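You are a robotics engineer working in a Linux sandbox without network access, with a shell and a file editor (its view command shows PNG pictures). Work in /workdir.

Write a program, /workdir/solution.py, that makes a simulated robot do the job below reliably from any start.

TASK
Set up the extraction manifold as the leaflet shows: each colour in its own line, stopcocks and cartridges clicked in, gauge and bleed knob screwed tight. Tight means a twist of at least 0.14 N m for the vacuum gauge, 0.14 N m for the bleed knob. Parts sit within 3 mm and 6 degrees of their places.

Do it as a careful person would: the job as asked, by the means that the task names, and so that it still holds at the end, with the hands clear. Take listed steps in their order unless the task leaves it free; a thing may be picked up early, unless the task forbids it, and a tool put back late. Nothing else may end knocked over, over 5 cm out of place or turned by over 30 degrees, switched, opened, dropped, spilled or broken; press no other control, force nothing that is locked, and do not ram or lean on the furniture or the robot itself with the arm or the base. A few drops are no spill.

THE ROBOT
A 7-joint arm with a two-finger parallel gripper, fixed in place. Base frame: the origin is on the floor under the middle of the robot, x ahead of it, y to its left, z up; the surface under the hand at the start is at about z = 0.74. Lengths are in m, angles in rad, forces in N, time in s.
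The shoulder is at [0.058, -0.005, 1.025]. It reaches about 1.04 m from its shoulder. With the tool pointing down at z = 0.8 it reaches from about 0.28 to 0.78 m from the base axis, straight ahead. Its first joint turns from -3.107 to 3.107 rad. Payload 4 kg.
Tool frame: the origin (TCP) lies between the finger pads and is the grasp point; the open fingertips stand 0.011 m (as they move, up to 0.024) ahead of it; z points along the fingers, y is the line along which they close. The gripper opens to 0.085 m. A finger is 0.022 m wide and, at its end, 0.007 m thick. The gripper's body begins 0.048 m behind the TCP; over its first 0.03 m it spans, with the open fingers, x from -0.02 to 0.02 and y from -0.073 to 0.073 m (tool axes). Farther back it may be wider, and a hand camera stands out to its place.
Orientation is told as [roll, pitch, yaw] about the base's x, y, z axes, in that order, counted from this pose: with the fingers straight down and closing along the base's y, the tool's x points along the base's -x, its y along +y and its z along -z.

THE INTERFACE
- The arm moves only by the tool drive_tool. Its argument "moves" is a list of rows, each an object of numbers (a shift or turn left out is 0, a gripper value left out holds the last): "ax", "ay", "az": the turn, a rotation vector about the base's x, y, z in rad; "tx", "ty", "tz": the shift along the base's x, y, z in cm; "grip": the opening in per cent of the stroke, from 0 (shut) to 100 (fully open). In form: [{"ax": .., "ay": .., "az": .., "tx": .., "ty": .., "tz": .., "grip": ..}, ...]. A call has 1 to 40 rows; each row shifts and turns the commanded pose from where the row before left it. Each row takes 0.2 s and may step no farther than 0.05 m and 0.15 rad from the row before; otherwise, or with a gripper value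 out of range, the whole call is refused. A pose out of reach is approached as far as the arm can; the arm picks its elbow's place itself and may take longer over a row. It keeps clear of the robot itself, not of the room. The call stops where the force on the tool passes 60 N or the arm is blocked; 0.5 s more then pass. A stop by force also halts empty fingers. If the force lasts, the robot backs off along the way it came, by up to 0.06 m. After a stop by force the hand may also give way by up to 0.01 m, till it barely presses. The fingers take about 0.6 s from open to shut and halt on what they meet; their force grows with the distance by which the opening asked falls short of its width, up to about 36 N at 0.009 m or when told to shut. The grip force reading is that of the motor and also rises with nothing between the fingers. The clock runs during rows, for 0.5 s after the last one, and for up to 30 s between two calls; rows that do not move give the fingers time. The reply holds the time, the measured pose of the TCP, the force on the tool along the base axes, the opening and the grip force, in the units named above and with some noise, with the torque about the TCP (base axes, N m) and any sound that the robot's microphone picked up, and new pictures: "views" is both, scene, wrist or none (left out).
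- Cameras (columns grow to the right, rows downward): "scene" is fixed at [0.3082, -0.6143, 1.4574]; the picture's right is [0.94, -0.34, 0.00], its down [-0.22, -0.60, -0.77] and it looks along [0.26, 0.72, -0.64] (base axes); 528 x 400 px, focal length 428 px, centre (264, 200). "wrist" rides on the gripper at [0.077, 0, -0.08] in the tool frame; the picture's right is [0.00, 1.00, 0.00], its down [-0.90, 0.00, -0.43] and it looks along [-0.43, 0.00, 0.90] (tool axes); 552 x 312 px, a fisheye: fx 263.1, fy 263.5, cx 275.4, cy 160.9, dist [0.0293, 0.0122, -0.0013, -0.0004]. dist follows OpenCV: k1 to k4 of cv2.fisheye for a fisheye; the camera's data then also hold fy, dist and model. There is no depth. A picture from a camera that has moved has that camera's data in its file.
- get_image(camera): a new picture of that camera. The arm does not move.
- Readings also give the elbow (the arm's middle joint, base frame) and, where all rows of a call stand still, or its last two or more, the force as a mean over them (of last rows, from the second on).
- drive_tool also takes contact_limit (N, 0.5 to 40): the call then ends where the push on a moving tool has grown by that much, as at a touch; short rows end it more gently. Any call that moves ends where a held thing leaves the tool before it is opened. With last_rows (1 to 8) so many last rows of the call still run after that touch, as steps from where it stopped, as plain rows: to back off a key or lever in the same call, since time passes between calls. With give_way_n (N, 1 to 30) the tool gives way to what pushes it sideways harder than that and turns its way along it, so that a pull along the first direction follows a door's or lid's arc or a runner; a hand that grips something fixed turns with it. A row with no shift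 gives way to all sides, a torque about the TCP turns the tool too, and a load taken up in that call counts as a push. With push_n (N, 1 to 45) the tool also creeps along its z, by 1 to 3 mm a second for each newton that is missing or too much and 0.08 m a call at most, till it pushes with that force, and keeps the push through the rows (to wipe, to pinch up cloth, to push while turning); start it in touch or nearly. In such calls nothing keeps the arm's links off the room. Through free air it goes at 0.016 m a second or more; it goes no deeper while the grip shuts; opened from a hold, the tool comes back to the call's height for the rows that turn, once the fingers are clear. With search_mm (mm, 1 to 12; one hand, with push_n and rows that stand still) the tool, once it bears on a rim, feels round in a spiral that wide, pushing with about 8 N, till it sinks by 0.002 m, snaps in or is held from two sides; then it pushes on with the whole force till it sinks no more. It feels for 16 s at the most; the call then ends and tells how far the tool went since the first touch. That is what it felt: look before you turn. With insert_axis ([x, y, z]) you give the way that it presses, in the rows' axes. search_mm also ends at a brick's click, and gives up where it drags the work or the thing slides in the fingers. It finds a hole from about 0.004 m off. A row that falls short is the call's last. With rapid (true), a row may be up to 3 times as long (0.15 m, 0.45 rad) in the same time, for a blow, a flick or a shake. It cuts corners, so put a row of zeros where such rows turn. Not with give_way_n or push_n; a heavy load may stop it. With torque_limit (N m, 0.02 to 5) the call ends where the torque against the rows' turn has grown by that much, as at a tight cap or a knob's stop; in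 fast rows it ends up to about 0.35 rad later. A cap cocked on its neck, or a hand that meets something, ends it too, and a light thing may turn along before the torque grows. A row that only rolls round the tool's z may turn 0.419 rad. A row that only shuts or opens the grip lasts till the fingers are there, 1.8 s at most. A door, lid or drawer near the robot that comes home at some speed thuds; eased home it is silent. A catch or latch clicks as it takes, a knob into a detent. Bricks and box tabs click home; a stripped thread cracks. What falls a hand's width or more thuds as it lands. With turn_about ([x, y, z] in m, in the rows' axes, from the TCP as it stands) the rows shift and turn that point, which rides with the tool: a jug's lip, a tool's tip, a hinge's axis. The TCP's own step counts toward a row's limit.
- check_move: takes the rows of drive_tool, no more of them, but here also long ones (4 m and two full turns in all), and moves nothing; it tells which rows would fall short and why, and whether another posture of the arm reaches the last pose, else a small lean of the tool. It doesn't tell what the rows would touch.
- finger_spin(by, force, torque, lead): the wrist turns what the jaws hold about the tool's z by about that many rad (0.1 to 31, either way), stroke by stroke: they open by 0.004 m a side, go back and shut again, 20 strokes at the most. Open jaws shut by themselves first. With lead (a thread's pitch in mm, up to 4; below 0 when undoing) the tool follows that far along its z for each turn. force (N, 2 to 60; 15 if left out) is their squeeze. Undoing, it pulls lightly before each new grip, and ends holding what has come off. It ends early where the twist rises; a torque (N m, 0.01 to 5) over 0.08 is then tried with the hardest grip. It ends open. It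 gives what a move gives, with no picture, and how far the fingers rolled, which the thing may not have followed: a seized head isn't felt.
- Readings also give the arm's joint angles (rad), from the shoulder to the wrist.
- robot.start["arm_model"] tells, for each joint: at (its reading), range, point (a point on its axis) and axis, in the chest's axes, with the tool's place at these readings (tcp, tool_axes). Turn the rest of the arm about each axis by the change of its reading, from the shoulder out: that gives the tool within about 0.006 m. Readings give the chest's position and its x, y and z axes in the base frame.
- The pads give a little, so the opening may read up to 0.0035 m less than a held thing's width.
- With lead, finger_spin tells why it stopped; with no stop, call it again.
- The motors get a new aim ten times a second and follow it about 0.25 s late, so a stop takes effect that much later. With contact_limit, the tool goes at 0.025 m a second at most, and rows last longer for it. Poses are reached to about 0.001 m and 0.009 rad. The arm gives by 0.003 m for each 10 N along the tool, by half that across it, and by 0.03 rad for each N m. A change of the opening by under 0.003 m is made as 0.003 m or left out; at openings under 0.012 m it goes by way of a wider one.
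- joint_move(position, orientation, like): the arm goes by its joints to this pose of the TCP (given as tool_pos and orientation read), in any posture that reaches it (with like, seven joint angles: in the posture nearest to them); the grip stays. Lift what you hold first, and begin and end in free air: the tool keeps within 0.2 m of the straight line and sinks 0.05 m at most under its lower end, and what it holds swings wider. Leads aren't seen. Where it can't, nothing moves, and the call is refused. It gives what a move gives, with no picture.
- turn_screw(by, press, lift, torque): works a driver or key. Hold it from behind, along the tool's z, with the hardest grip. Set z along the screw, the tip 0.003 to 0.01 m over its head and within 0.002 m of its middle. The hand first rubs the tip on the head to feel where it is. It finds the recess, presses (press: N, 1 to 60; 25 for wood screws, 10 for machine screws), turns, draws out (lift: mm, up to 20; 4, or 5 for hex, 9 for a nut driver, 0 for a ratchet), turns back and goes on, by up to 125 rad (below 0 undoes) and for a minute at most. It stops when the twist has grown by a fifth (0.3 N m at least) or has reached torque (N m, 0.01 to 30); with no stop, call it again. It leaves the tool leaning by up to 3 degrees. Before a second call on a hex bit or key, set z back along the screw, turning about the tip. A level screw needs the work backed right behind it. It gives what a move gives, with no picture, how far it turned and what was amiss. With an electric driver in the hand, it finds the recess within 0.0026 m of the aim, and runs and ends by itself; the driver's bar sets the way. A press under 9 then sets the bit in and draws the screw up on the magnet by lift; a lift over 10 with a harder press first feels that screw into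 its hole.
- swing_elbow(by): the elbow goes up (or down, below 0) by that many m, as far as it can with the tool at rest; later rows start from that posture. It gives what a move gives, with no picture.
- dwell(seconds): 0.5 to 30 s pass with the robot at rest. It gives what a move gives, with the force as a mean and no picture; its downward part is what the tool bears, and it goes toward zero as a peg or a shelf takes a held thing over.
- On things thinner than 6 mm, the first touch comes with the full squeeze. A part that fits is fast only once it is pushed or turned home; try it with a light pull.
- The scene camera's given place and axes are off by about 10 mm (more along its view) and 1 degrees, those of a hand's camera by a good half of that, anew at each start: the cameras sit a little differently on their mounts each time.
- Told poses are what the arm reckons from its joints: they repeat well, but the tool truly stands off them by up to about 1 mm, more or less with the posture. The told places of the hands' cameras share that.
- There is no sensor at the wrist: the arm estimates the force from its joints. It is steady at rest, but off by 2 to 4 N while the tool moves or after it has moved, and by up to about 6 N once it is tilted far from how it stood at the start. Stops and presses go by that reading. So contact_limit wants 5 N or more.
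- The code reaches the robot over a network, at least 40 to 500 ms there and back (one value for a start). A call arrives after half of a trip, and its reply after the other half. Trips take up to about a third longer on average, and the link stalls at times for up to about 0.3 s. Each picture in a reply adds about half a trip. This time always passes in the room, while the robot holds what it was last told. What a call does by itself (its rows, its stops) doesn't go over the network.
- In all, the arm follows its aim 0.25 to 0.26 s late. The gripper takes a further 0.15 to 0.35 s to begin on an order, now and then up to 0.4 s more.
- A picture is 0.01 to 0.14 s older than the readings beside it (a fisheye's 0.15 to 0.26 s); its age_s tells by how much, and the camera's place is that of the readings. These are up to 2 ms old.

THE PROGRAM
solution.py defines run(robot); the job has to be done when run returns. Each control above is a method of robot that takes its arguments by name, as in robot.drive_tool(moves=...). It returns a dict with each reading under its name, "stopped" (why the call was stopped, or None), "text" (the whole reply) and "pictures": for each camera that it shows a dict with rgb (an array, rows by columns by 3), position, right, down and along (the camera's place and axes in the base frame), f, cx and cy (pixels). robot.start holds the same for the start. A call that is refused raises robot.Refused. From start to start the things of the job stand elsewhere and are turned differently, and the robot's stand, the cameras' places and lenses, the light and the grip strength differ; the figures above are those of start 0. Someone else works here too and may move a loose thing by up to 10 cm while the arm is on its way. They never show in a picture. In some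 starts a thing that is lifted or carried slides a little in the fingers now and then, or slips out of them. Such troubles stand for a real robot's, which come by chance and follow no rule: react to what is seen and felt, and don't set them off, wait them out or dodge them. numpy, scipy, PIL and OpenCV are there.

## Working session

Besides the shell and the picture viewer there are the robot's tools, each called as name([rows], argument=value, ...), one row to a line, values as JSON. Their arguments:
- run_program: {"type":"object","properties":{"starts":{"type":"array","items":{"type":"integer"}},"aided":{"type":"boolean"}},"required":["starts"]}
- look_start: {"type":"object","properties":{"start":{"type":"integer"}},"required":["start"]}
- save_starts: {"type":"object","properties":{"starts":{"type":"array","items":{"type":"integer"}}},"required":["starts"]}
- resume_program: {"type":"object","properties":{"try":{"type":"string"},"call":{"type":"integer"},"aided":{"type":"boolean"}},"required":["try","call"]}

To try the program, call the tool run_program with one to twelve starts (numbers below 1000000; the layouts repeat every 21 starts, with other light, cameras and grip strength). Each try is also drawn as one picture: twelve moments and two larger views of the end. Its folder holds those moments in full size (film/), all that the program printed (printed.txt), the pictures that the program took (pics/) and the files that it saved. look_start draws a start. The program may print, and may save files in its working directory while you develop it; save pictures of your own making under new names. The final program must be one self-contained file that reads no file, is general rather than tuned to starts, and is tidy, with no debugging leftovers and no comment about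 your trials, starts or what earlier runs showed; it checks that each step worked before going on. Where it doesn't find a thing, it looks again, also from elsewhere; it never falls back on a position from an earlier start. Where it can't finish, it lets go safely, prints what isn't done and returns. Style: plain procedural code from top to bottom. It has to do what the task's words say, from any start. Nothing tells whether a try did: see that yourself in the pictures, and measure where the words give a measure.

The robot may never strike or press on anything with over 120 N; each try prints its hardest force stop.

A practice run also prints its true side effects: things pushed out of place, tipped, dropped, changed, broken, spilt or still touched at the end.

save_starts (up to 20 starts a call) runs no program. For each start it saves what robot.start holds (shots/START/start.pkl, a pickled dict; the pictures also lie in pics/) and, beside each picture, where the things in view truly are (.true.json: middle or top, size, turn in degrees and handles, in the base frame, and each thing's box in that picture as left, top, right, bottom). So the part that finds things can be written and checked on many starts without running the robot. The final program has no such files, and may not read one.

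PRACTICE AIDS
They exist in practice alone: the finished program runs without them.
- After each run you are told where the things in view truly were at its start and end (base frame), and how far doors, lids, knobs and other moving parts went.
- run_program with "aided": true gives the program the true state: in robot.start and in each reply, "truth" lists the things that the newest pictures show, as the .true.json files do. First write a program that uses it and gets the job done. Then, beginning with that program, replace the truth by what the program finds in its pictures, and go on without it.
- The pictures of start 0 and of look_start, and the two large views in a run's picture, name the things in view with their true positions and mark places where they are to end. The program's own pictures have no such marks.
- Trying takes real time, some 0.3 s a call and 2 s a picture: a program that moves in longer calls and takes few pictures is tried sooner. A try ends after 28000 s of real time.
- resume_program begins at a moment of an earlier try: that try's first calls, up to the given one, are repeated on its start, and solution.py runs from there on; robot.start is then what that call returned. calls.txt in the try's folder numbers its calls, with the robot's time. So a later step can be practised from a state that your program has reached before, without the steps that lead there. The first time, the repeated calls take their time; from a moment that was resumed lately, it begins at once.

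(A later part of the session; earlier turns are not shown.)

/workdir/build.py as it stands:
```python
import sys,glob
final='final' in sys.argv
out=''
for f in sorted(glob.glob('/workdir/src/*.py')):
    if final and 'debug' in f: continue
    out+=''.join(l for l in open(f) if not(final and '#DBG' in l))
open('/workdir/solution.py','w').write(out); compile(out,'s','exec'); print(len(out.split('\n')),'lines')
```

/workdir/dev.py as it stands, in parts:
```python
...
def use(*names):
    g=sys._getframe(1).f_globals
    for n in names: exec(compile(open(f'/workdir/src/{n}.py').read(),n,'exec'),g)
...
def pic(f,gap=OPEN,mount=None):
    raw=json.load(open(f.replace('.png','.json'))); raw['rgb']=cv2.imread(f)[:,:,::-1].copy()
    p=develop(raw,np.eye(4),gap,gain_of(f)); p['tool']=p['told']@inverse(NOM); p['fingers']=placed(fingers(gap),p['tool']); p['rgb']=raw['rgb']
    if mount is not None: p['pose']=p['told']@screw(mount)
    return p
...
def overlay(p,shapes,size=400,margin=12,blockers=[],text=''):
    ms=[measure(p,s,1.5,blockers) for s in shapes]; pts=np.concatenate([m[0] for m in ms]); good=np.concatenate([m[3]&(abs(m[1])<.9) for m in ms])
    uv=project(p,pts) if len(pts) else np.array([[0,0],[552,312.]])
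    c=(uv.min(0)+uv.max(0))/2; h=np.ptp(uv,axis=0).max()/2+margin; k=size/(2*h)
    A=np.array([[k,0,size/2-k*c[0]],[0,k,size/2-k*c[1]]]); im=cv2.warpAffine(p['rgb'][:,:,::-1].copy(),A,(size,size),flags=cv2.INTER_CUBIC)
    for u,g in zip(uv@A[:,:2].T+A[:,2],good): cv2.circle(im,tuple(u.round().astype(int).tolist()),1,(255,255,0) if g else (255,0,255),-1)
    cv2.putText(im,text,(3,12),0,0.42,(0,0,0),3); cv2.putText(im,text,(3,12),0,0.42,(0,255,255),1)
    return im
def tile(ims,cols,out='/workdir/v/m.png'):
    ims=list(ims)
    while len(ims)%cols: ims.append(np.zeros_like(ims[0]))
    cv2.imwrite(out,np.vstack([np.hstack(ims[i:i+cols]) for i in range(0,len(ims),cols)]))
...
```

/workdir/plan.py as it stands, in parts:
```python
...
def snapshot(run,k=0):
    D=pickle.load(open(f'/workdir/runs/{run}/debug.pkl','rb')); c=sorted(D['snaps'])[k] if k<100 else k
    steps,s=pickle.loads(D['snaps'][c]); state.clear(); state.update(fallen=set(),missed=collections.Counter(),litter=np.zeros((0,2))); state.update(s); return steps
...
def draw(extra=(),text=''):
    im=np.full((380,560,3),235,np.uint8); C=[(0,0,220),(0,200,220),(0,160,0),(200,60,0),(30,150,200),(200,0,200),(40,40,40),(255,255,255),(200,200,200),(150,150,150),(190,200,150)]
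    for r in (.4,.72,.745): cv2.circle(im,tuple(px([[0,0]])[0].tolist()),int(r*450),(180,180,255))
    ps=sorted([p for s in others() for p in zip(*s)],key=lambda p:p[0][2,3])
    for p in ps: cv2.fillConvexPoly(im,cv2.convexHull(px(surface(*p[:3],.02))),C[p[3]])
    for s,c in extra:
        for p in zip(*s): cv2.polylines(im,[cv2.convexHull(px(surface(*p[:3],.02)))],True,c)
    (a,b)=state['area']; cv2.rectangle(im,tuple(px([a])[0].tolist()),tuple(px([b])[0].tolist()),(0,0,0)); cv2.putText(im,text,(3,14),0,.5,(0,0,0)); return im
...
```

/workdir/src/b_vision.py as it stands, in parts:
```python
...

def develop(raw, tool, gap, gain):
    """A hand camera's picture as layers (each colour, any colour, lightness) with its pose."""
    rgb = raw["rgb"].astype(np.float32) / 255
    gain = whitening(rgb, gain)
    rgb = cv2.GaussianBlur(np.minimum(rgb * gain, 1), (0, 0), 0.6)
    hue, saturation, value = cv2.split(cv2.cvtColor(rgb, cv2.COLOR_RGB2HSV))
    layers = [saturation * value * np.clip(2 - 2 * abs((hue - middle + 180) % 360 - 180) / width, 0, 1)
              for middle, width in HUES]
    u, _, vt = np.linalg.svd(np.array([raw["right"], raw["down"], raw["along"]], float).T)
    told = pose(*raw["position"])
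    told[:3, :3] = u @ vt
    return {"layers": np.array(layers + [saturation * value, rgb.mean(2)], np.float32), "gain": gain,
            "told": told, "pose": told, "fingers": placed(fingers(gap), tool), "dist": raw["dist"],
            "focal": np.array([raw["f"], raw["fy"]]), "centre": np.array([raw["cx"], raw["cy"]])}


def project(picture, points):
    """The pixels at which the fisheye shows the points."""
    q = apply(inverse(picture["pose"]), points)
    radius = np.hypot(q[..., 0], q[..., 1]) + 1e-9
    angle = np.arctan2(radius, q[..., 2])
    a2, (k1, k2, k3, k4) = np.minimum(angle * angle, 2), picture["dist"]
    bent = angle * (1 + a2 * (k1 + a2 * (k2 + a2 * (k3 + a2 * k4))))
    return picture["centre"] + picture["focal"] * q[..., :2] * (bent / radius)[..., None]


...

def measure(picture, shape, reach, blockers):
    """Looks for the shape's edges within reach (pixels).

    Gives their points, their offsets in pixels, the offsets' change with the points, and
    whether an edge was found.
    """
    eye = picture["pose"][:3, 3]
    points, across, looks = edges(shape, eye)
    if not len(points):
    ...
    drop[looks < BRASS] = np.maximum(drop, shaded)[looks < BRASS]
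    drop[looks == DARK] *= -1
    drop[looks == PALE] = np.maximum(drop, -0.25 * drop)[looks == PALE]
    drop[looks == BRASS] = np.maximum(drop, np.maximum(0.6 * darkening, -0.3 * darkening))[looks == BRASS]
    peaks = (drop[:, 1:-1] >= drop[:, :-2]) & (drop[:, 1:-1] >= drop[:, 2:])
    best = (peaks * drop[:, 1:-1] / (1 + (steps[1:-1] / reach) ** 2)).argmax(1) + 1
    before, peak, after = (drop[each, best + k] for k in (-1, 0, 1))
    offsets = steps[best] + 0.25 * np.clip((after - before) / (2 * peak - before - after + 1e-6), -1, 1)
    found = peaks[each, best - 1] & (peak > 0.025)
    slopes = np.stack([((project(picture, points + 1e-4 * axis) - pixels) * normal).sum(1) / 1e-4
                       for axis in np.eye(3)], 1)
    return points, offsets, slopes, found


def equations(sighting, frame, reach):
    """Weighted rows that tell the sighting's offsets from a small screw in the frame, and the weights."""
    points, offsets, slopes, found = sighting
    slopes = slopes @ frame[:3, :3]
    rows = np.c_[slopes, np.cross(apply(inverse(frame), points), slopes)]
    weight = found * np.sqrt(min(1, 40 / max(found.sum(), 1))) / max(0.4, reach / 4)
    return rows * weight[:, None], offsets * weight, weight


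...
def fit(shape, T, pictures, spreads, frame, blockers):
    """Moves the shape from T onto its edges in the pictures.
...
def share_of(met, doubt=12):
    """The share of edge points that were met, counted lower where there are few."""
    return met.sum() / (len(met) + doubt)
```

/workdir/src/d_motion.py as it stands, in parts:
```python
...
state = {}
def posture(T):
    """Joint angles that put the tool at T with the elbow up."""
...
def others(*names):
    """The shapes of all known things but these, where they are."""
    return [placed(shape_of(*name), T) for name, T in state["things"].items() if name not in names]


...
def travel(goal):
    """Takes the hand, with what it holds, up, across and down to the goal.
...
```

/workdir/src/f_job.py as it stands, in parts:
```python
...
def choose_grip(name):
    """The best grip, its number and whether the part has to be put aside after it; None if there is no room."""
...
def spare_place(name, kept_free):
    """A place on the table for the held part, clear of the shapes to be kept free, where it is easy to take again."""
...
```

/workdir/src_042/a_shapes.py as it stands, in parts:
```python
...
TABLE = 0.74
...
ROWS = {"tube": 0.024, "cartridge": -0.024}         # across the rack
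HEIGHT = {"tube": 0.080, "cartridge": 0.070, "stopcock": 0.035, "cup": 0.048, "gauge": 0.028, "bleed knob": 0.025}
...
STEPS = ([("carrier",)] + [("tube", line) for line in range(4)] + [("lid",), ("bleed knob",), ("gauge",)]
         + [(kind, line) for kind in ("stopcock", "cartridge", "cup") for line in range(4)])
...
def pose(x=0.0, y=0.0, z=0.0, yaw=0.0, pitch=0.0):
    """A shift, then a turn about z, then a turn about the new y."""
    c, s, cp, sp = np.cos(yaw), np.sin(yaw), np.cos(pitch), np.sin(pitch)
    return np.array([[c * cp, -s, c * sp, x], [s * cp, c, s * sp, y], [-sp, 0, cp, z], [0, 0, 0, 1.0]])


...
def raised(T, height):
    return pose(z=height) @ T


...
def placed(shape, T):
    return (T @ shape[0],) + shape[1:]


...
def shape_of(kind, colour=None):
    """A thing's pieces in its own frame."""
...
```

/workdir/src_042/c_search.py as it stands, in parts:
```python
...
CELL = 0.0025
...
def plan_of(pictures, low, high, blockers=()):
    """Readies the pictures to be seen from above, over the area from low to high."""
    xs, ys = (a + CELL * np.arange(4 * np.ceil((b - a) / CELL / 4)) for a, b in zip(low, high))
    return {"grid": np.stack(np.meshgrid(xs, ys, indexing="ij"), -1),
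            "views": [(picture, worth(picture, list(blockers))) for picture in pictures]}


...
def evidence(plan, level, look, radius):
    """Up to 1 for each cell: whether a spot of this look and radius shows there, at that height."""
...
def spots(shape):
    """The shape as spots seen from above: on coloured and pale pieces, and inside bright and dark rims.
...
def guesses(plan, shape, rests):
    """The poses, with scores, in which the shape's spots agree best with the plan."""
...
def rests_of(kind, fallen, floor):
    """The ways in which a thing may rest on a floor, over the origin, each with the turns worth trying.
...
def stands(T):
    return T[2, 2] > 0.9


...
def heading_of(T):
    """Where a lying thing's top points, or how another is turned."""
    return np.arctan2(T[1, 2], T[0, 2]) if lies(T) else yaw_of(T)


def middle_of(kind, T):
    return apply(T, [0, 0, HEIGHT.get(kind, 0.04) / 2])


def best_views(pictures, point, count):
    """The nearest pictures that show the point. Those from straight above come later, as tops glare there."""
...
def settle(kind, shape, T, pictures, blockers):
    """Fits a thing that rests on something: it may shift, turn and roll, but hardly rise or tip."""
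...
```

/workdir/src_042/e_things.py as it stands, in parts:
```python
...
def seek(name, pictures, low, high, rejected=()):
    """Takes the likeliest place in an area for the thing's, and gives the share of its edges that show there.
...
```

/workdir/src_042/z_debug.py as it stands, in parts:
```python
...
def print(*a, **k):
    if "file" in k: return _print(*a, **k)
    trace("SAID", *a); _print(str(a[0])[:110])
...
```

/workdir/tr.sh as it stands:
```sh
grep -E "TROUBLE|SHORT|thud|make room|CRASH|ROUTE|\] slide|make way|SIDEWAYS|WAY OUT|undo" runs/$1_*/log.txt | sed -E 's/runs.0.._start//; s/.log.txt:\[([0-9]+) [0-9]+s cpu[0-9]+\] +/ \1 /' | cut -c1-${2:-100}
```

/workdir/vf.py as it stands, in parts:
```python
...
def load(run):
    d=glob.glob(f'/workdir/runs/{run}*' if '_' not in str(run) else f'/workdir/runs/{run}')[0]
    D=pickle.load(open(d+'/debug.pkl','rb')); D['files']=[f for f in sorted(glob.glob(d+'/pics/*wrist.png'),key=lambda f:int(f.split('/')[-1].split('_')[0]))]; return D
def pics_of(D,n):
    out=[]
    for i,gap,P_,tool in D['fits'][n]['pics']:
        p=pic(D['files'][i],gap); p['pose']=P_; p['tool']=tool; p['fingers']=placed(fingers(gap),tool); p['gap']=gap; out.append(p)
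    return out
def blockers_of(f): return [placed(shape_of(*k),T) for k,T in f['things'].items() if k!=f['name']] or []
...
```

View /workdir/v/m.png

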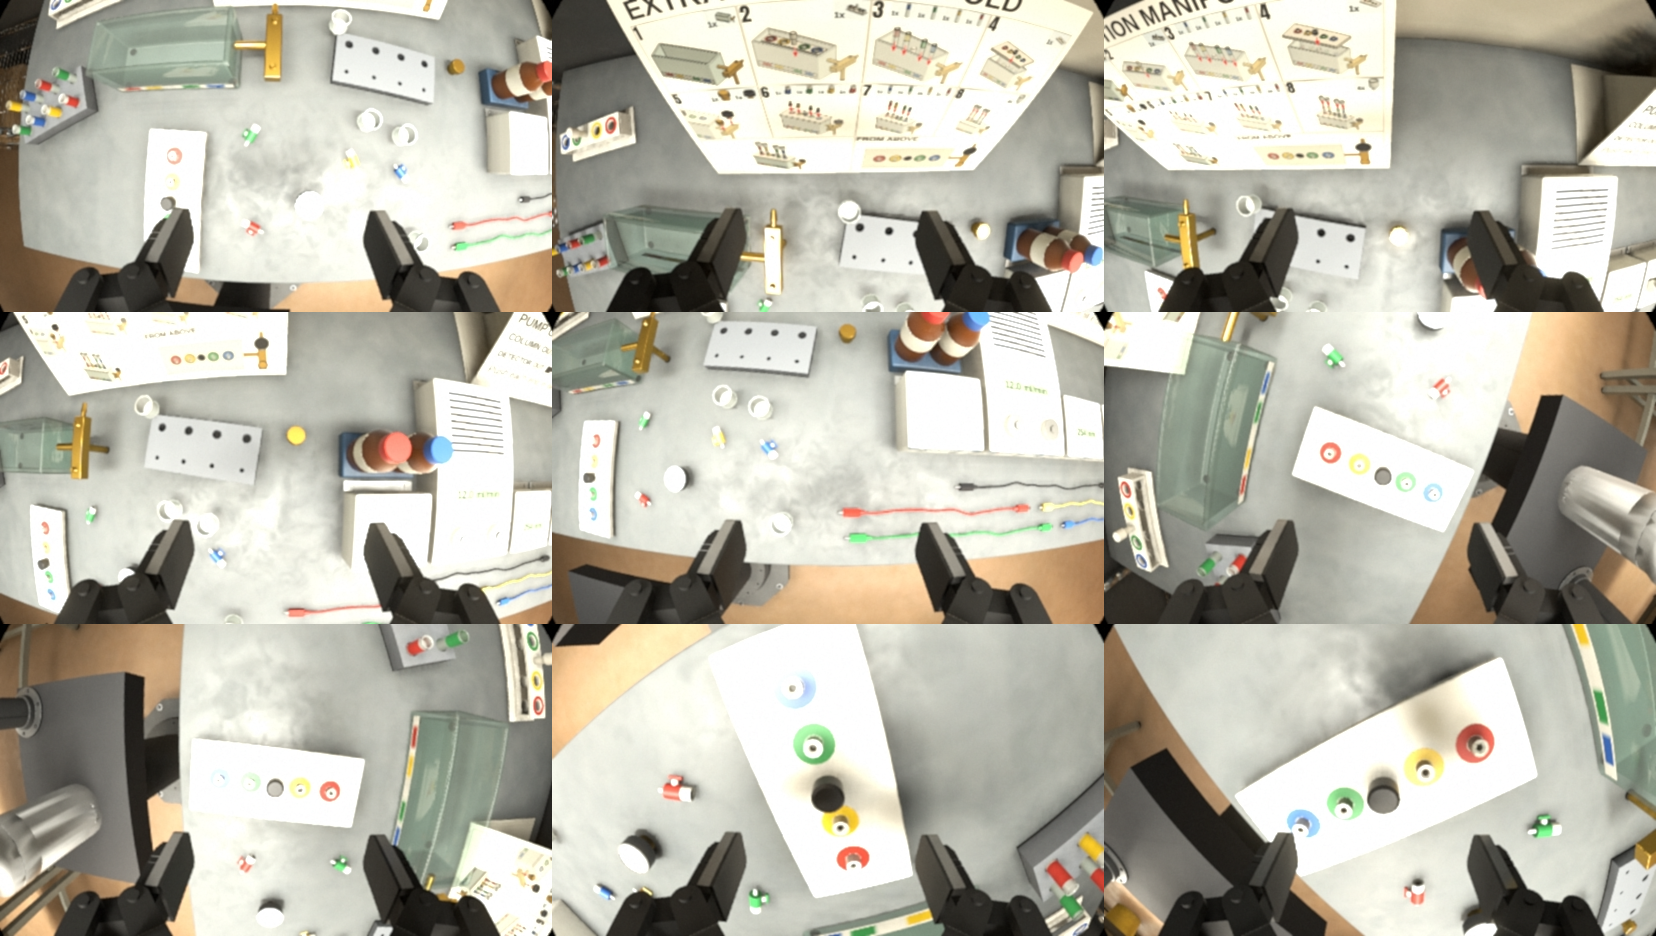

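```bash
cd /workdir && python3 lg.py 049_start2021 845 1050 | cut -c1-150 | head -50; ls runs/049_start2021 runs/049_start2021/film; python3 - <<'EOF'
import pickle
D=pickle.load(open('/workdir/runs/049_start2021/debug.pkl','rb'))
seen=set()
for n,f in enumerate(D['fits']):
    if n>200:
        for t in f['truth']:
            if 'cup' in t['name']:
                k=(tuple(round(v,3) for v in t['centre']),t['tilt'],t['yaw'])
                if k not in seen: seen.add(k); print(n,k,[p[0] for p in f['pics']])
EOF
```

```text
846 recheck #229 lid 0.87 d 0.3,0.0,-0.2 r -0.0,0.0,-0.0 T:0.8,0.2,0.3 -0.1deg
846 sits #230 cup2 0.57 d -0.2,0.5,-0.3 r -0.0,0.0,0.0 T:0.5,-0.4,-0.3 tilt1
846 STEP cup3
853 confirm #231 cup3 0.45 d 0.3,-0.1,-0.3 r 0.1,-0.9,0.7 T:0.6,0.1,0.2 tilt65
853 confirm #232 cup3 0.56 d -0.2,0.1,-0.0 r -0.2,-0.1,-0.3 T:0.4,0.2,0.2 tilt65
853 grip ('cup', 3) (2, True)
858 recheck #233 cup3 0.69 d -0.0,0.1,-0.2 r 0.0,0.0,-0.0 T:0.4,0.3,0.0 tilt65
862 grasp cup3 gap 0.0289 force 20.100 off [ 0.17 -0.25 -0.71]
865 HEARD ['heard: thud']
865 STOP the held thing left the tool; the commanded pose is now the measured one [-0.8, 0.8, 1.8]
865 TROUBLE ('cup', 3) it slipped out of the fingers
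867 HEARD ['heard: thud, thud']
874 confirm #234 cup3 0.03 d 3.1,11.9,-0.3 r -0.2,-0.9,-42.7 T:none
881 seek #235 cup3 0.19 d -24.2,-24.1,17.4 r 1.0,-1.3,58.5 at 0.642 -0.275 0.762 66 lying T:none
886 confirm #236 cup3 0.12 d 2.5,1.7,0.2 r -0.5,0.1,12.4 T:none
900 REFUSED [0.37 0.14 1.03] [ 0.65 -0.15 -0.03  2.14  0.37  0.83 -0.89] [ 0.37 -0.09  1.03] [-0.47 -0.24  0.    2.2  -0.28  0.79  0.63]
912 seek #237 cup3 0.16 d 21.2,416.7,111.7 r 10.3,35.4,-161.1 at 0.663 0.142 0.873 -98 lying T:none
916 confirm #238 cup3 0.21 d 14.5,-10.9,0.3 r 0.7,-0.5,-43.3 T:none
916 seek #239 cup3 0.26 d 2.5,15.0,0.3 r 0.6,-0.2,0.6 at 0.665 0.157 0.874 -98 lying T:none
920 confirm #240 cup3 0.15 d 4.4,1.8,-10.2 r -24.4,6.0,-11.1 T:none
920 seek #241 cup3 0.23 d 4.6,-1.9,-10.6 r -25.4,7.0,-14.5 at 0.670 0.155 0.863 -112 lying T:none
924 confirm #242 cup3 0.18 d 1.9,5.1,10.5 r 23.9,-10.1,-0.4 T:none
936 REFUSED [0.37 0.14 1.03] [ 0.65 -0.15 -0.03  2.14  0.37  0.84 -0.89] [ 0.37 -0.09  1.03] [-0.47 -0.24  0.    2.2  -0.28  0.79  0.63]
948 seek #243 cup3 0.22 d 1.0,0.5,0.4 r 1.0,-0.5,-3.4 at 0.671 0.156 0.863 -116 lying T:none
954 confirm #244 cup3 0.09 d 6.6,5.5,-0.0 r -0.0,0.0,-12.6 T:none
954 seek #245 cup3 0.21 d -0.4,0.0,-0.2 r -0.5,0.3,1.2 at 0.671 0.156 0.863 -115 lying T:none
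958 confirm #246 cup3 0.18 d -0.5,2.8,0.2 r 0.6,-0.2,5.1 T:none
958 TROUBLE ('cup', 3) the cup of the blue line can't be found
964 confirm #247 cup3 0.18 d -0.6,3.4,0.2 r 0.5,-0.2,5.3 T:none
972 seek #248 cup3 0.23 d -11.9,-9.2,44.2 r 109.4,69.5,68.9 at 0.659 0.146 0.907 0 lying T:none
977 confirm #249 cup3 0.08 d 22.6,13.0,-33.6 r -110.0,-29.3,-111.0 T:none
989 REFUSED [0.37 0.14 1.04] [ 0.65 -0.15 -0.03  2.14  0.37  0.83 -0.89] [ 0.37 -0.09  1.03] [-0.47 -0.24  0.    2.2  -0.28  0.79  0.63]
1001 seek #250 cup3 0.22 d -1.5,17.9,-43.9 r -100.3,-77.1,-64.0 at 0.657 0.164 0.863 -104 lying T:none
1007 confirm #251 cup3 0.14 d 15.2,-8.9,0.0 r 0.0,-0.0,-63.1 T:none
1007 seek #252 cup3 0.22 d 0.0,-0.0,-0.0 r -0.0,0.0,-0.0 at 0.657 0.164 0.863 -104 lying T:none
1011 confirm #253 cup3 0.12 d 15.4,-8.3,-0.0 r -0.0,0.0,-58.8 T:none
1011 seek #254 cup3 0.22 d -0.0,0.0,-0.0 r -0.0,0.0,0.0 at 0.657 0.164 0.863 -104 lying T:none
1015 confirm #255 cup3 0.14 d 15.3,-9.1,0.0 r 0.1,-0.1,-60.9 T:none
1027 REFUSED [0.37 0.14 1.03] [ 0.66 -0.15 -0.02  2.14  0.37  0.84 -0.89] [ 0.37 -0.09  1.03] [-0.47 -0.24  0.    2.2  -0.28  0.79  0.63]
1039 seek #256 cup3 0.23 d 0.0,-0.2,-0.1 r -0.3,0.1,-0.7 at 0.657 0.164 0.863 -105 lying T:none
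1045 confirm #257 cup3 0.13 d 15.3,-8.7,0.1 r 0.2,-0.2,-59.9 T:none
1045 seek #258 cup3 0.23 d 0.0,0.0,0.0 r 0.0,-0.0,-0.0 at 0.657 0.164 0.863 -105 lying T:none
1049 confirm #259 cup3 0.19 d 16.8,-17.6,10.3 r 15.5,-22.7,-78.8 T:none
1049 TROUBLE ('cup', 3) the cup of the blue line can't be found
runs/049_start2021:
calls.txt
debug.pkl
film
film.png
log.txt
pics
printed.txt
solution.py

runs/049_start2021/film:
00_0s.png
01_48s.png
02_221s.png
03_353s.png
04_575s.png
05_1164s.png
06_1435s.png
07_1957s.png
08_2419s.png
09_2986s.png
10_4085s.png
11_4442s.png
201 ((0.487, -0.114, 0.764), 0, -179.0) [179]
201 ((0.646, -0.375, 0.764), 0, 21.0) [179]
201 ((0.687, -0.248, 0.754), 65, -65.0) [179]
201 ((0.488, -0.274, 0.764), 0, 106.0) [179]
207 ((0.609, -0.02, 1.013), 0, 130.0) [184]
209 ((0.61, -0.021, 0.992), 0, 130.0) [185]
211 ((0.61, -0.021, 0.969), 1, 130.0) [186]
216 ((0.614, 0.02, 1.013), 1, 142.0) [190]
218 ((0.612, 0.019, 0.994), 1, 142.0) [191]
220 ((0.614, 0.019, 0.969), 0, 142.0) [192]
220 ((0.61, -0.021, 0.969), 0, 130.0) [192]
225 ((0.618, 0.082, 1.013), 0, -155.0) [196]
227 ((0.619, 0.083, 0.993), 0, -155.0) [197]
229 ((0.619, 0.084, 0.969), 1, -155.0) [198]
234 ((0.158, -0.113, 0.06), 65, -55.0) [203]
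```

```bash
cd /workdir && sed -n '858,872p' runs/049_start2021/calls.txt | cut -c1-330; for r in runs/03[4-9]_* runs/042_* runs/049_*; do grep -H "slipped" $r/log.txt 2>/dev/null | grep TROUBLE | sed 's/runs.//; s/.log.txt//; s/cpu[0-9]*//; s/TROUBLE//; s/it slipped.*//' ; done | tr '\n' ';' | cut -c1-3500
```

```text
858 2247.3 s drive_tool
859 2248.7 s drive_tool
860 2249.7 s drive_tool
861 2251.5 s drive_tool
862 2252.7 s drive_tool
863 2254.2 s drive_tool
864 2257.2 s drive_tool
865 2264.1 s joint_move
866 2264.9 s drive_tool
867 2266.3 s drive_tool
868 2268.7 s joint_move
869 2269.9 s drive_tool
870 2270.7 s drive_tool
871 2271.8 s drive_tool
872 2276.9 s joint_move
034_start11:[82 282s ]  ('chamber',) ;034_start13:[401 1322s ]  ('stopcock', 0) ;034_start13:[486 1584s ]  ('stopcock', 0) ;034_start13:[585 1855s ]  ('stopcock', 1) ;034_start14:[371 947s ]  ('bleed knob',) ;034_start22:[264 649s ]  ('bleed knob',) ;034_start22:[1180 2719s ]  ('cup', 2) ;034_start8:[341 1125s ]  ('stopcock', 0) ;036_start13:[392 1238s ]  ('stopcock', 1) ;036_start21:[547 1574s ]  ('stopcock', 3) ;036_start21:[765 2052s ]  ('cup', 1) ;036_start22:[261 635s ]  ('bleed knob',) ;036_start27:[111 375s ]  ('carrier',) ;036_start28:[450 1313s ]  ('stopcock', 2) ;037_start25:[221 601s ]  ('lid',) ;037_start32:[372 1180s ]  ('stopcock', 0) ;037_start33:[352 1233s ]  ('stopcock', 1) ;037_start33:[786 2308s ]  ('cup', 3) ;037_start37:[327 1139s ]  ('stopcock', 0) ;037_start37:[427 1451s ]  ('stopcock', 0) ;038_start13:[577 1749s ]  ('stopcock', 2) ;038_start13:[844 2360s ]  ('cup', 1) ;038_start34:[400 1332s ]  ('stopcock', 0) ;038_start43:[291 807s ]  ('lid',) ;038_start57:[293 723s ]  ('lid',) ;038_start61:[293 766s ]  ('bleed knob',) ;038_start61:[348 888s ]  ('bleed knob',) ;042_start1012:[74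 280s ]  ('carrier',) ;049_start2021:[549 1584s ]  ('stopcock', 2) ;049_start2021:[865 2264s ]  ('cup', 3) ;049_start2032:[69 279s ]  ('carrier',) ;049_start2091:[75 274s ]  ('chamber',) ;049_start2102:[441 1321s ]  ('stopcock', 1) ;049_start2102:[830 2161s ]  ('cup', 3) ;
```

```bash
cd /workdir && cat plan.py | head -40; cat exp.py
```

```text
from dev import *
use('c_search','d_motion','e_things','f_job')
def trace(*a):
    if a[0]!='   trouble' or a[2]>.9: print(*[round(x,2) if isinstance(x,float) else x for x in a])
def snapshot(run,k=0):
    D=pickle.load(open(f'/workdir/runs/{run}/debug.pkl','rb')); c=sorted(D['snaps'])[k] if k<100 else k
    steps,s=pickle.loads(D['snaps'][c]); state.clear(); state.update(fallen=set(),missed=collections.Counter(),litter=np.zeros((0,2))); state.update(s); return steps
def px(p): p=np.asarray(p); return np.c_[(0.65-p[...,1])*450,(1.0-p[...,0])*450].round().astype(np.int32)
def draw(extra=(),text=''):
    im=np.full((380,560,3),235,np.uint8); C=[(0,0,220),(0,200,220),(0,160,0),(200,60,0),(30,150,200),(200,0,200),(40,40,40),(255,255,255),(200,200,200),(150,150,150),(190,200,150)]
    for r in (.4,.72,.745): cv2.circle(im,tuple(px([[0,0]])[0].tolist()),int(r*450),(180,180,255))
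    ps=sorted([p for s in others() for p in zip(*s)],key=lambda p:p[0][2,3])
    for p in ps: cv2.fillConvexPoly(im,cv2.convexHull(px(surface(*p[:3],.02))),C[p[3]])
    for s,c in extra:
        for p in zip(*s): cv2.polylines(im,[cv2.convexHull(px(surface(*p[:3],.02)))],True,c)
    (a,b)=state['area']; cv2.rectangle(im,tuple(px([a])[0].tolist()),tuple(px([b])[0].tolist()),(0,0,0)); cv2.putText(im,text,(3,14),0,.5,(0,0,0)); return im
if __name__=='__main__':
    ims=[]
    def take(name):
        way=choose_grip(name)[0]; state.update(hold=inverse(way.tool)@state["things"][name],origin=state["things"][name],gap=way.width,held=name)
    def put_down(T): state["things"][state["held"]]=T; state["held"]=None
    for r in sys.argv[1:]:
        snapshot(r); t0=time.time(); p=slide_path([])
        while p is None: print('none',time.time()-t0); make_way(); print(time.time()-t0); p=slide_path([])
        h,w=wall_grip(p); print(r,time.time()-t0,beyond_reach(p[0]),len(p),len(w),h[:3,3],h[:3,2])
        ims.append(draw([(placed(picked(shape_of('chamber'),[0,1,2,3,15]),T),(0,160,0)) for T in p[3::4]]+[(placed(shape_of('chamber'),p[-1]),(0,0,255))],r))
    tile(ims,2)
# exp.py RUN_startS SNAPCALL file.py : dev library + that snapshot + an experiment's run body (or, with no file, the job from that step on)
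import sys,glob,pickle,base64,subprocess
subprocess.run(['python3','build.py'])
D=pickle.load(open(f'/workdir/runs/{sys.argv[1]}/debug.pkl','rb'))
if len(sys.argv)<3: print({c:pickle.loads(s)[0][0] for c,s in D['snaps'].items()}); sys.exit()
import zlib
s=open('solution.py').read()+f"\nimport zlib\nSNAP={base64.b64encode(zlib.compress(D['snaps'][int(sys.argv[2])]))!r}\n"
s+='''
def _run(robot):
    steps,s=pickle.loads(zlib.decompress(base64.b64decode(SNAP))); state.update(fallen=set(),missed=collections.Counter(),litter=np.zeros((0,2))); state.update(s,robot=robot); note(robot.start); DBG["calls"]=%d
    experiment(steps)
'''%int(sys.argv[2])
s+=open(sys.argv[3]).read()
open('solution.py','w').write(s); compile(s,'s','exec')
```

```bash
cd /workdir && cat > t57.py <<'EOF'
from plan import *
import plan
D=pickle.load(open('runs/049_start2021/debug.pkl','rb'))
steps=snapshot('049_start2021',846)
name=('cup',3); state['things'][name]=D['fits'][233]['T']
way,n,aside=choose_grip(name); print(n,aside,way.final,way.tool[:3,3],way.tool[:3,2])
hold=inverse(way.tool)@state['things'][name]
state.update(held=name,hold=hold,origin=state['things'][name],rest=state['things'][name],gap=.0289,tool=raised(way.tool,.05)); state['joints']=posture(state['tool'])
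T=spare_place(name,[]); print(T[:3,3],np.degrees(heading_of(T)),state['area'],posture(way.tool),posture(T@inverse(hold)))
def follow(p): print('follow',[x[:3,3].round(3).tolist() for x in p]); state['tool']=p[-1]
def by_joints(g): print('joints',g[:3,3]); state['tool']=g; return {'stopped':None}
plan.follow=follow; plan.by_joints=by_joints; plan.trace_route=lambda r:print([(round(x[0],3),x[1]) for x in r],[p[:3,3].round(2).tolist() for p in r[-1][3][::2]])
travel(raised(T@inverse(hold),.05))
tile([draw([(placed(shape_of('cup'),T),(0,0,255))])],1)
EOF
python3 t57.py
```

```text
2 True False [ 0.6954 -0.2467  0.7756] [ 0.  0. -1.]
[ 0.5968 -0.3685  0.7441] 177.41611595882404 [[ 0.265  -0.5575]
 [ 0.9     0.5225]] [-0.3703  1.1617  0.      0.7563  0.      1.2236 -2.6381] [-0.6268  1.0123  0.      1.1019 -0.      1.0275  0.5817]
[(np.float64(-0.072), np.float64(-0.8256402752422382)), (np.float64(-0.047), np.float64(-0.8506402752422382)), (np.float64(-0.022), np.float64(-0.8756402752422382)), (0, np.float64(-0.9006402752422382))] [[0.7, -0.25, 0.9], [0.68, -0.26, 0.9], [0.67, -0.28, 0.9], [0.66, -0.29, 0.9], [0.65, -0.3, 0.9], [0.64, -0.31, 0.9], [0.62, -0.33, 0.9], [0.61, -0.34, 0.9], [0.6, -0.35, 0.9], [0.58, -0.36, 0.9], [0.57, -0.37, 0.9]]
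follow [[0.695, -0.247, 0.851], [0.695, -0.247, 0.876], [0.695, -0.247, 0.901]]
joints [ 0.5669 -0.3671  0.9006]
follow [[0.567, -0.367, 0.876], [0.567, -0.367, 0.851], [0.567, -0.367, 0.826]]
```

View /workdir/v/m.png

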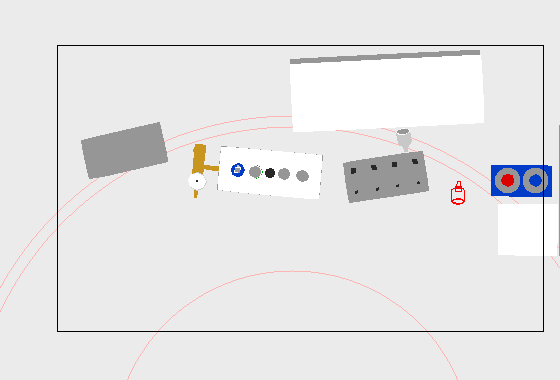

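```bash
cd /workdir && cat par.sh; cat > t58.py <<'EOF'
# offline survey of the small parts: t58.py KINDS RUN...
from dev import *
use('c_search','d_motion','e_things')
if os.environ.get('PATCH'): exec(open(os.environ['PATCH']).read())
def trace(*a): pass
def trace_fit(*a): pass
def survey_of(run):
    d='/workdir/runs/'+run; D=pickle.load(open(d+'/debug.pkl','rb'))
    files=sorted(glob.glob(d+'/pics/*wrist.png'),key=lambda f:int(f.split('/')[-1].split('_')[0]))
    n=next(i for i,f in enumerate(D['fits']) if f['name']==('stopcock',0)); f=D['fits'][n]
    i,gap,P_,tool=f['pics'][0]; mount=inverse(pic(files[i])['told'])@P_
    last=max(p[0] for g in D['fits'][:n+10] for p in g['pics'] if g['tag']=='seek' or g['name']==('lid',))
    log=open(d+'/log.txt').read(); front,end=map(float,log.split('table ')[1].split('\n')[0].split())
    first=1+sum(1 for y in (-0.1,0.1,0.3,0.5))
    ps=[pic(x) for x in files[1:26]]
    k=next(j for j in range(1,6) if abs(ps[j]['told'][0,3]-ps[j-1]['told'][0,3])>.02)
    ps=ps[k:k+19]
    for p in ps: p['pose']=p['told']@mount
    state.clear(); state.update(things={},on={},fallen=set(),area=np.array([[front + 0.025, end - 1.1], [front + 0.66, end - 0.02]]),end=end)
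    truth={}
    for g in D['fits'][:n+10]:
        for t in g['truth']: truth[tuple(np.round(t['centre'],3))]=t
    return D,n,ps,list(truth.values())
if __name__=='__main__':
  for run in sys.argv[2:]:
    D,n,ps,truth=survey_of(run); out=[]
    for kind in sys.argv[1].split(','):
        m=next(i for i,f in enumerate(D['fits']) if f['name'][0]==kind)
        state['things']={k:T for k,T in D['fits'][m]['things'].items() if k[0]!=kind}
        for name in [x for x in STEPS if x[0]==kind]+([('cup',4)] if kind=='cup' else []):
            s=seek(name,ps,*state['area']); mid=middle_of(kind,state['things'][name])
            if kind=='cup': ok=min(np.linalg.norm(mid-t['centre']) for t in truth if 'cup' in t['name'])<.012
            else:
                ref=[f['T'] for f in D['fits'] if f['name']==name and f['tag']=='confirm' and f['share']>.4]
                ok=bool(ref) and np.linalg.norm(mid-middle_of(kind,ref[0]))<.012
            out.append('%.2f%s'%(s,'' if ok else '?' if name[-1]!=4 else 'f'))
    print(run.split('start')[1],' '.join(out),flush=True)
EOF
time python3 t58.py cup 049_start2098 049_start2064 049_start2102 049_start2095 049_start2012
```

```text
#!/bin/bash
# par.sh script args : runs the script on the survey data sets in two halves
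export OMP_NUM_THREADS=1 OPENBLAS_NUM_THREADS=1
(python3 "$@" 0 1 2 3 4 5 6 7 8 > v/a.txt 2>&1 & python3 "$@" 9 10 11 12 13 14 15 16 19 > v/b.txt 2>&1; wait); cat v/a.txt v/b.txt
2098 0.48 0.30 0.16? 0.37 0.25f
2064 0.70 0.72 0.68 0.61 0.19f
2102 0.75 0.72 0.65 0.21? 0.18f
2095 0.63 0.64 0.66 0.60 0.18f
2012 0.61 0.58 0.55 0.57 0.25f
real	1m20.008s
user	1m26.385s
sys	0m3.464s
```

```bash
cd /workdir && cat > t59.py <<'EOF'
from t58 import *
run=sys.argv[1]
D,n,ps,truth=survey_of(run); kind='cup'
m=next(i for i,f in enumerate(D['fits']) if f['name'][0]==kind)
state['things']={k:T for k,T in D['fits'][m]['things'].items() if k[0]!=kind}
plan=plan_of(ps,*state['area'],others())
shape=shape_of('cup')
ims=[]
for rest,turns in rests_of('cup',False,TABLE)[:1]:
    marks=spots(placed(shape,rest)); score=0
    for point,look,radius,weight in marks:
        shown=evidence(plan,round(point[2]/.004)*.004,look,round(radius,3)); x,y,_=point/CELL
        score=score+cv2.warpAffine(shown,np.float32([[1,0,-y],[0,1,-x]]),shown.shape[::-1])*float(weight/sum(k[3] for k in marks))
    print([(np.round(k[0],3).tolist(),k[1],round(k[2],4),round(k[3],2)) for k in marks[:5]],len(marks))
    im=cv2.resize(np.clip(score[::-1,::-1]*300+60,0,255).astype(np.uint8),None,fx=2,fy=2); ims.append(im)
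g=guesses(plan,shape,rests_of('cup',False,TABLE))
cups=[t['centre'] for t in truth if 'cup' in t['name']]
for s,T in g: print('%.2f'%s,np.round(middle_of('cup',T),3),stands(T),min(np.linalg.norm(middle_of('cup',T)-c) for c in cups)<.015)
for c in cups:
    i,j=((np.array(c[:2])-state['area'][0])/CELL).round().astype(int); print(c,score[i-2:i+3,j-2:j+3].max())
crops=[]
for c in cups:
    T=pose(c[0],c[1],c[2]-.024); v=best_views(ps,np.array(c),3); T,met=settle('cup',shape,T,v,others())
    crops+=[overlay(p,[placed(shape,T)],200,10,others(),'%.2f'%share_of(met)) for p in v]
tile(crops,6,'v/a.png')
a=cv2.imread('v/a.png'); b=cv2.cvtColor(ims[0],cv2.COLOR_GRAY2BGR); b=cv2.copyMakeBorder(b,0,0,0,1200-b.shape[1],0)
cv2.imwrite('v/m.png',np.vstack([a,b]))
EOF
python3 t59.py 049_start2098
```

```text
[([0.0, 0.0, 0.747], 7, np.float64(0.005), 0.33), ([0.0, 0.0, 0.757], 7, np.float64(0.01), 0.33), ([0.0, 0.0, 0.774], 7, np.float64(0.0144), 0.33), ([0.014, 0.0, 0.788], np.int64(7), 0.003, 0.08), ([0.011, 0.008, 0.788], np.int64(7), 0.003, 0.08)] 21
0.70 [ 0.67  -0.195  0.764] True True
0.62 [ 0.358 -0.62   0.754] False False
0.61 [ 0.512 -0.235  0.764] True True
0.57 [ 0.322 -0.415  0.754] False False
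0.56 [ 0.363 -0.602  0.754] False False
0.55 [ 0.363 -0.608  0.754] False False
0.55 [ 0.493 -0.295  0.764] True True
0.54 [ 0.4   -0.622  0.754] False False
0.54 [ 0.363 -0.62   0.764] True False
0.54 [ 0.328 -0.478  0.754] False False
0.53 [ 0.33  -0.497  0.754] False False
0.53 [ 0.322 -0.415  0.754] False False
0.52 [ 0.36  -0.605  0.754] False False
0.52 [ 0.32  -0.438  0.754] False False
0.51 [ 0.36  -0.6    0.764] True False
0.51 [ 0.328 -0.483  0.754] False False
0.50 [ 0.398 -0.625  0.754] False False
0.50 [ 0.33  -0.485  0.764] True False
0.50 [ 0.318 -0.468  0.754] False False
0.50 [ 0.322 -0.612  0.754] False False
0.49 [ 0.365 -0.628  0.754] False False
0.48 [ 0.318 -0.458  0.754] False False
0.48 [ 0.355 -0.585  0.754] False False
0.48 [ 0.355 -0.628  0.754] False False
[0.669, -0.194, 0.77] 0.701215
[0.327, -0.327, 0.764] 0.4818216
[0.514, -0.235, 0.764] 0.60689574
[0.494, -0.293, 0.764] 0.5468872
```

View /workdir/v/m.png

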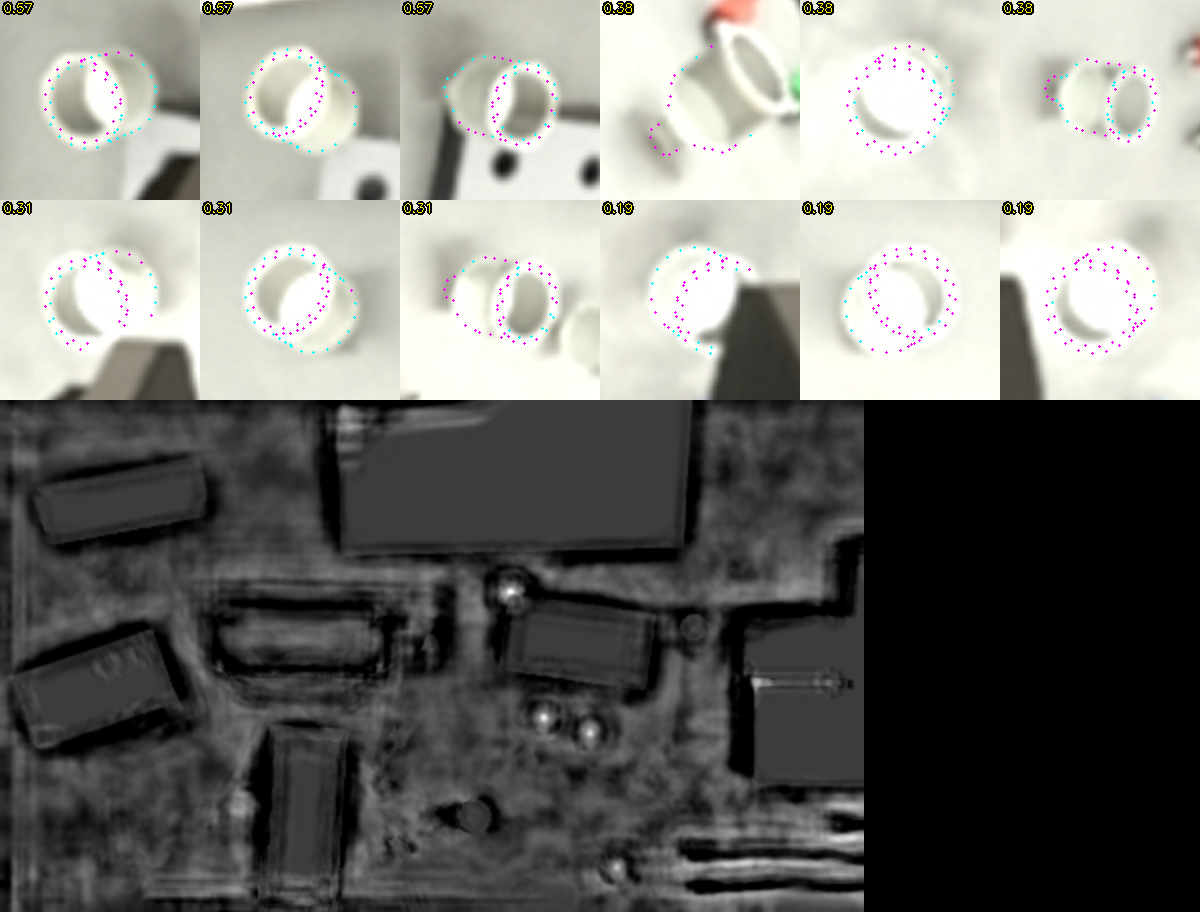

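```bash
cd /workdir && cat > t60.py <<'EOF'
# shares of recorded fits under a patch, per kind: t60.py RUN...
from vf import *
if os.environ.get('PATCH'): exec(open(os.environ['PATCH']).read())
for run in sys.argv[1:]:
    D=load(run); R=collections.defaultdict(list); cnt=collections.Counter()
    for n,f in enumerate(D['fits']):
        if f['tag'] not in('recheck','confirm','seek') or n<15 or f['share']<.26: continue
        k=f['name'][0]; key=(k,f['tag']=='seek' or n<22)
        if cnt[key]>=5 or k in('leaflet','apparatus','holder','rack'): continue
        cnt[key]+=1
        ps=pics_of(D,n); b=blockers_of(f) if k!='full rack' else []
        T,met=fit(shape_of(*f['name']),f['T'],ps,(0.0005,0.0005,0.0004,0,0,0.002),f['T'],b)
        if k in HEIGHT and stands(f['T']) and k not in ROWS or k=='stopcock':
            T2=pose(.03,.03)@f['T']; _,m2=fit(shape_of(*f['name']),T2,ps,(0.01,0.01,0,0,0,0.002),T2,b+[placed(shape_of(*f['name']),f['T'])]); R['false'].append(share_of(m2))
        R[k[:5]+('*' if key[1] else '')].append(share_of(met))
    print(run.split('start')[1],' '.join('%s %d'%(k,100*np.mean(v)) for k,v in sorted(R.items())),'fmax %d'%(100*max(R['false'])),flush=True)
EOF
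cat > pa.py <<'EOF'
import dev
_src=open('/workdir/src/b_vision.py').read()
_src=_src[_src.index('def develop'):_src.index('def project')]
MODE=os.environ['MODE']; A_,B_=map(float,os.environ['AB'].split(','))
if MODE=='light': _src=_src.replace("rgb.mean(2)]",f"(rgb+{A_}*np.maximum(rgb-{B_},0)).mean(2)]")
if MODE=='chan': _src=_src.replace("    hue, sat",f"    rgb+={A_}*np.maximum(rgb-{B_},0)\n    hue, sat")
exec(_src,dev.__dict__)
EOF
export OMP_NUM_THREADS=1 OPENBLAS_NUM_THREADS=1
R="049_start2098 049_start2102 049_start2064 049_start2118 049_start2012 049_start2095"
(python3 t60.py $R > v/a.txt 2>&1 & PATCH=pa.py MODE=chan AB=1.5,0.8 python3 t60.py $R > v/b.txt 2>&1; wait); cat v/a.txt; echo; cat v/b.txt
```

```text
2098 bleed* 69 carri* 80 chamb* 72 cup 64 cup* 32 false 2 full * 66 gauge 50 gauge* 31 lid* 27 stopc 65 stopc* 53 fmax 7
2102 bleed 70 bleed* 77 carri 87 carri* 88 cartr 68 chamb 71 chamb* 74 cup 76 cup* 59 false 2 full  61 full * 63 gauge 55 gauge* 50 lid 74 lid* 80 stopc 76 stopc* 73 tube 68 fmax 10
2064 bleed 66 bleed* 82 carri 81 carri* 94 cartr 72 chamb 58 chamb* 78 cup 77 cup* 67 false 3 full  56 full * 67 gauge 55 gauge* 57 lid 72 lid* 82 stopc 76 stopc* 67 tube 67 fmax 12
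2118 bleed 68 bleed* 81 carri 68 carri* 86 cartr 69 chamb 70 chamb* 68 cup 74 cup* 59 false 2 full  56 full * 68 gauge 52 gauge* 58 lid 79 lid* 85 stopc 77 stopc* 72 tube 63 fmax 8
2012 bleed 62 bleed* 67 carri 79 carri* 72 cartr 69 chamb 67 chamb* 72 cup 71 cup* 58 false 3 full  50 full * 63 gauge 52 gauge* 42 lid 77 lid* 72 stopc 69 stopc* 66 tube 64 fmax 11
2095 bleed 59 bleed* 77 carri 86 carri* 87 cartr 68 chamb 54 chamb* 70 cup 76 cup* 63 false 1 full  49 full * 55 gauge 51 gauge* 50 lid 78 lid* 89 stopc 73 stopc* 72 tube 71 fmax 5

2098 bleed* 56 carri* 71 chamb* 70 cup 67 cup* 37 false 4 full * 61 gauge 49 gauge* 31 lid* 36 stopc 56 stopc* 55 fmax 12
2102 bleed 61 bleed* 70 carri 73 carri* 75 cartr 67 chamb 68 chamb* 76 cup 73 cup* 61 false 2 full  61 full * 62 gauge 54 gauge* 61 lid 73 lid* 84 stopc 61 stopc* 63 tube 69 fmax 11
2064 bleed 57 bleed* 78 carri 73 carri* 78 cartr 71 chamb 58 chamb* 79 cup 75 cup* 71 false 3 full  57 full * 66 gauge 54 gauge* 54 lid 65 lid* 85 stopc 65 stopc* 59 tube 67 fmax 13
2118 bleed 65 bleed* 67 carri 66 carri* 75 cartr 67 chamb 70 chamb* 67 cup 74 cup* 60 false 3 full  56 full * 67 gauge 44 gauge* 71 lid 71 lid* 88 stopc 71 stopc* 57 tube 64 fmax 14
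2012 bleed 51 bleed* 67 carri 62 carri* 61 cartr 67 chamb 65 chamb* 69 cup 69 cup* 61 false 3 full  50 full * 63 gauge 42 gauge* 42 lid 64 lid* 75 stopc 63 stopc* 57 tube 64 fmax 12
2095 bleed 58 bleed* 50 carri 73 carri* 75 cartr 68 chamb 51 chamb* 67 cup 76 cup* 65 false 1 full  49 full * 55 gauge 48 gauge* 40 lid 71 lid* 90 stopc 66 stopc* 58 tube 71 fmax 5
```

```bash
cd /workdir && cat > pb.py <<'EOF'
import dev
_src=open('/workdir/src/b_vision.py').read()
_src=_src[_src.index('def measure'):_src.index('def equations')]
A_,B_=map(float,os.environ['AB'].split(','))
_src=_src.replace("(peak > 0.025)",f"(peak > np.interp(light[each, best + 4], ({B_}, 0.95), (0.025, {A_})))")
exec(_src,dev.__dict__)
EOF
export OMP_NUM_THREADS=1 OPENBLAS_NUM_THREADS=1
R="049_start2098 049_start2102 049_start2064 049_start2118 049_start2012 049_start2095"
(PATCH=pb.py AB=0.005,0.7 python3 t60.py $R > v/a.txt 2>&1 & PATCH=pb.py AB=0.01,0.75 python3 t60.py $R > v/b.txt 2>&1; wait); cat v/a.txt; echo; cat v/b.txt
python3 - <<'EOF'
import cv2,glob,numpy as np
for r in ('049_start2098','049_start2118','049_start2102','049_start2095'):
    fs=sorted(glob.glob(f'/workdir/runs/{r}/pics/*wrist.png'))[1:16]; L=[];H=[]
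    for f in fs:
        g=cv2.GaussianBlur(cv2.imread(f).astype(np.float32).mean(2)/255,(0,0),.6); L.append(cv2.GaussianBlur(g,(0,0),2)[:,1:].ravel()); H.append(abs(np.diff(g,axis=1)).ravel())
    L=np.concatenate(L);H=np.concatenate(H)
    print(r,' '.join('%.2f:%.4f'%(a,np.median(H[(L>a)&(L<a+.05)])) for a in (.1,.2,.3,.5,.6,.7,.8,.85,.9,.95)))
EOF
```

```text
2098 bleed* 71 carri* 80 chamb* 72 cup 64 cup* 35 false 5 full * 67 gauge 50 gauge* 33 lid* 33 stopc 65 stopc* 56 fmax 18
2102 bleed 70 bleed* 77 carri 87 carri* 89 cartr 71 chamb 71 chamb* 74 cup 77 cup* 60 false 2 full  61 full * 64 gauge 55 gauge* 55 lid 75 lid* 83 stopc 76 stopc* 75 tube 68 fmax 10
2064 bleed 66 bleed* 82 carri 82 carri* 94 cartr 75 chamb 58 chamb* 78 cup 78 cup* 68 false 3 full  56 full * 67 gauge 55 gauge* 57 lid 72 lid* 83 stopc 76 stopc* 69 tube 67 fmax 13
2118 bleed 68 bleed* 81 carri 69 carri* 86 cartr 70 chamb 70 chamb* 68 cup 75 cup* 60 false 2 full  56 full * 68 gauge 52 gauge* 58 lid 79 lid* 85 stopc 77 stopc* 74 tube 63 fmax 18
2012 bleed 62 bleed* 67 carri 79 carri* 72 cartr 69 chamb 67 chamb* 72 cup 72 cup* 57 false 3 full  50 full * 63 gauge 52 gauge* 41 lid 77 lid* 74 stopc 69 stopc* 67 tube 64 fmax 13
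2095 bleed 59 bleed* 77 carri 86 carri* 87 cartr 69 chamb 54 chamb* 70 cup 77 cup* 63 false 1 full  49 full * 55 gauge 51 gauge* 50 lid 79 lid* 89 stopc 73 stopc* 72 tube 71 fmax 5

2098 bleed* 71 carri* 80 chamb* 72 cup 64 cup* 34 false 4 full * 66 gauge 50 gauge* 33 lid* 32 stopc 65 stopc* 56 fmax 11
2102 bleed 70 bleed* 77 carri 87 carri* 89 cartr 70 chamb 71 chamb* 74 cup 77 cup* 59 false 2 full  61 full * 63 gauge 54 gauge* 55 lid 74 lid* 83 stopc 76 stopc* 74 tube 68 fmax 10
2064 bleed 66 bleed* 82 carri 82 carri* 94 cartr 74 chamb 58 chamb* 78 cup 78 cup* 68 false 3 full  56 full * 67 gauge 55 gauge* 57 lid 72 lid* 83 stopc 76 stopc* 68 tube 67 fmax 12
2118 bleed 68 bleed* 81 carri 68 carri* 86 cartr 70 chamb 70 chamb* 68 cup 75 cup* 59 false 2 full  56 full * 67 gauge 52 gauge* 58 lid 79 lid* 85 stopc 77 stopc* 73 tube 64 fmax 9
2012 bleed 62 bleed* 67 carri 79 carri* 73 cartr 69 chamb 67 chamb* 72 cup 71 cup* 57 false 3 full  50 full * 63 gauge 52 gauge* 42 lid 76 lid* 73 stopc 69 stopc* 66 tube 64 fmax 11
2095 bleed 59 bleed* 77 carri 86 carri* 87 cartr 69 chamb 55 chamb* 70 cup 77 cup* 63 false 1 full  49 full * 55 gauge 51 gauge* 50 lid 79 lid* 89 stopc 73 stopc* 72 tube 71 fmax 5
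049_start2098 0.10:0.0032 0.20:0.0031 0.30:0.0037 0.50:0.0042 0.60:0.0040 0.70:0.0038 0.80:0.0044 0.85:0.0042 0.90:0.0038 0.95:0.0010
049_start2118 0.10:0.0050 0.20:0.0051 0.30:0.0058 0.50:0.0048 0.60:0.0048 0.70:0.0058 0.80:0.0060 0.85:0.0061 0.90:0.0040 0.95:0.0024
049_start2102 0.10:0.0037 0.20:0.0040 0.30:0.0050 0.50:0.0041 0.60:0.0042 0.70:0.0042 0.80:0.0047 0.85:0.0053 0.90:0.0032 0.95:0.0016
049_start2095 0.10:0.0029 0.20:0.0037 0.30:0.0035 0.50:0.0033 0.60:0.0032 0.70:0.0038 0.80:0.0047 0.85:0.0029 0.90:0.0022 0.95:0.0011
```

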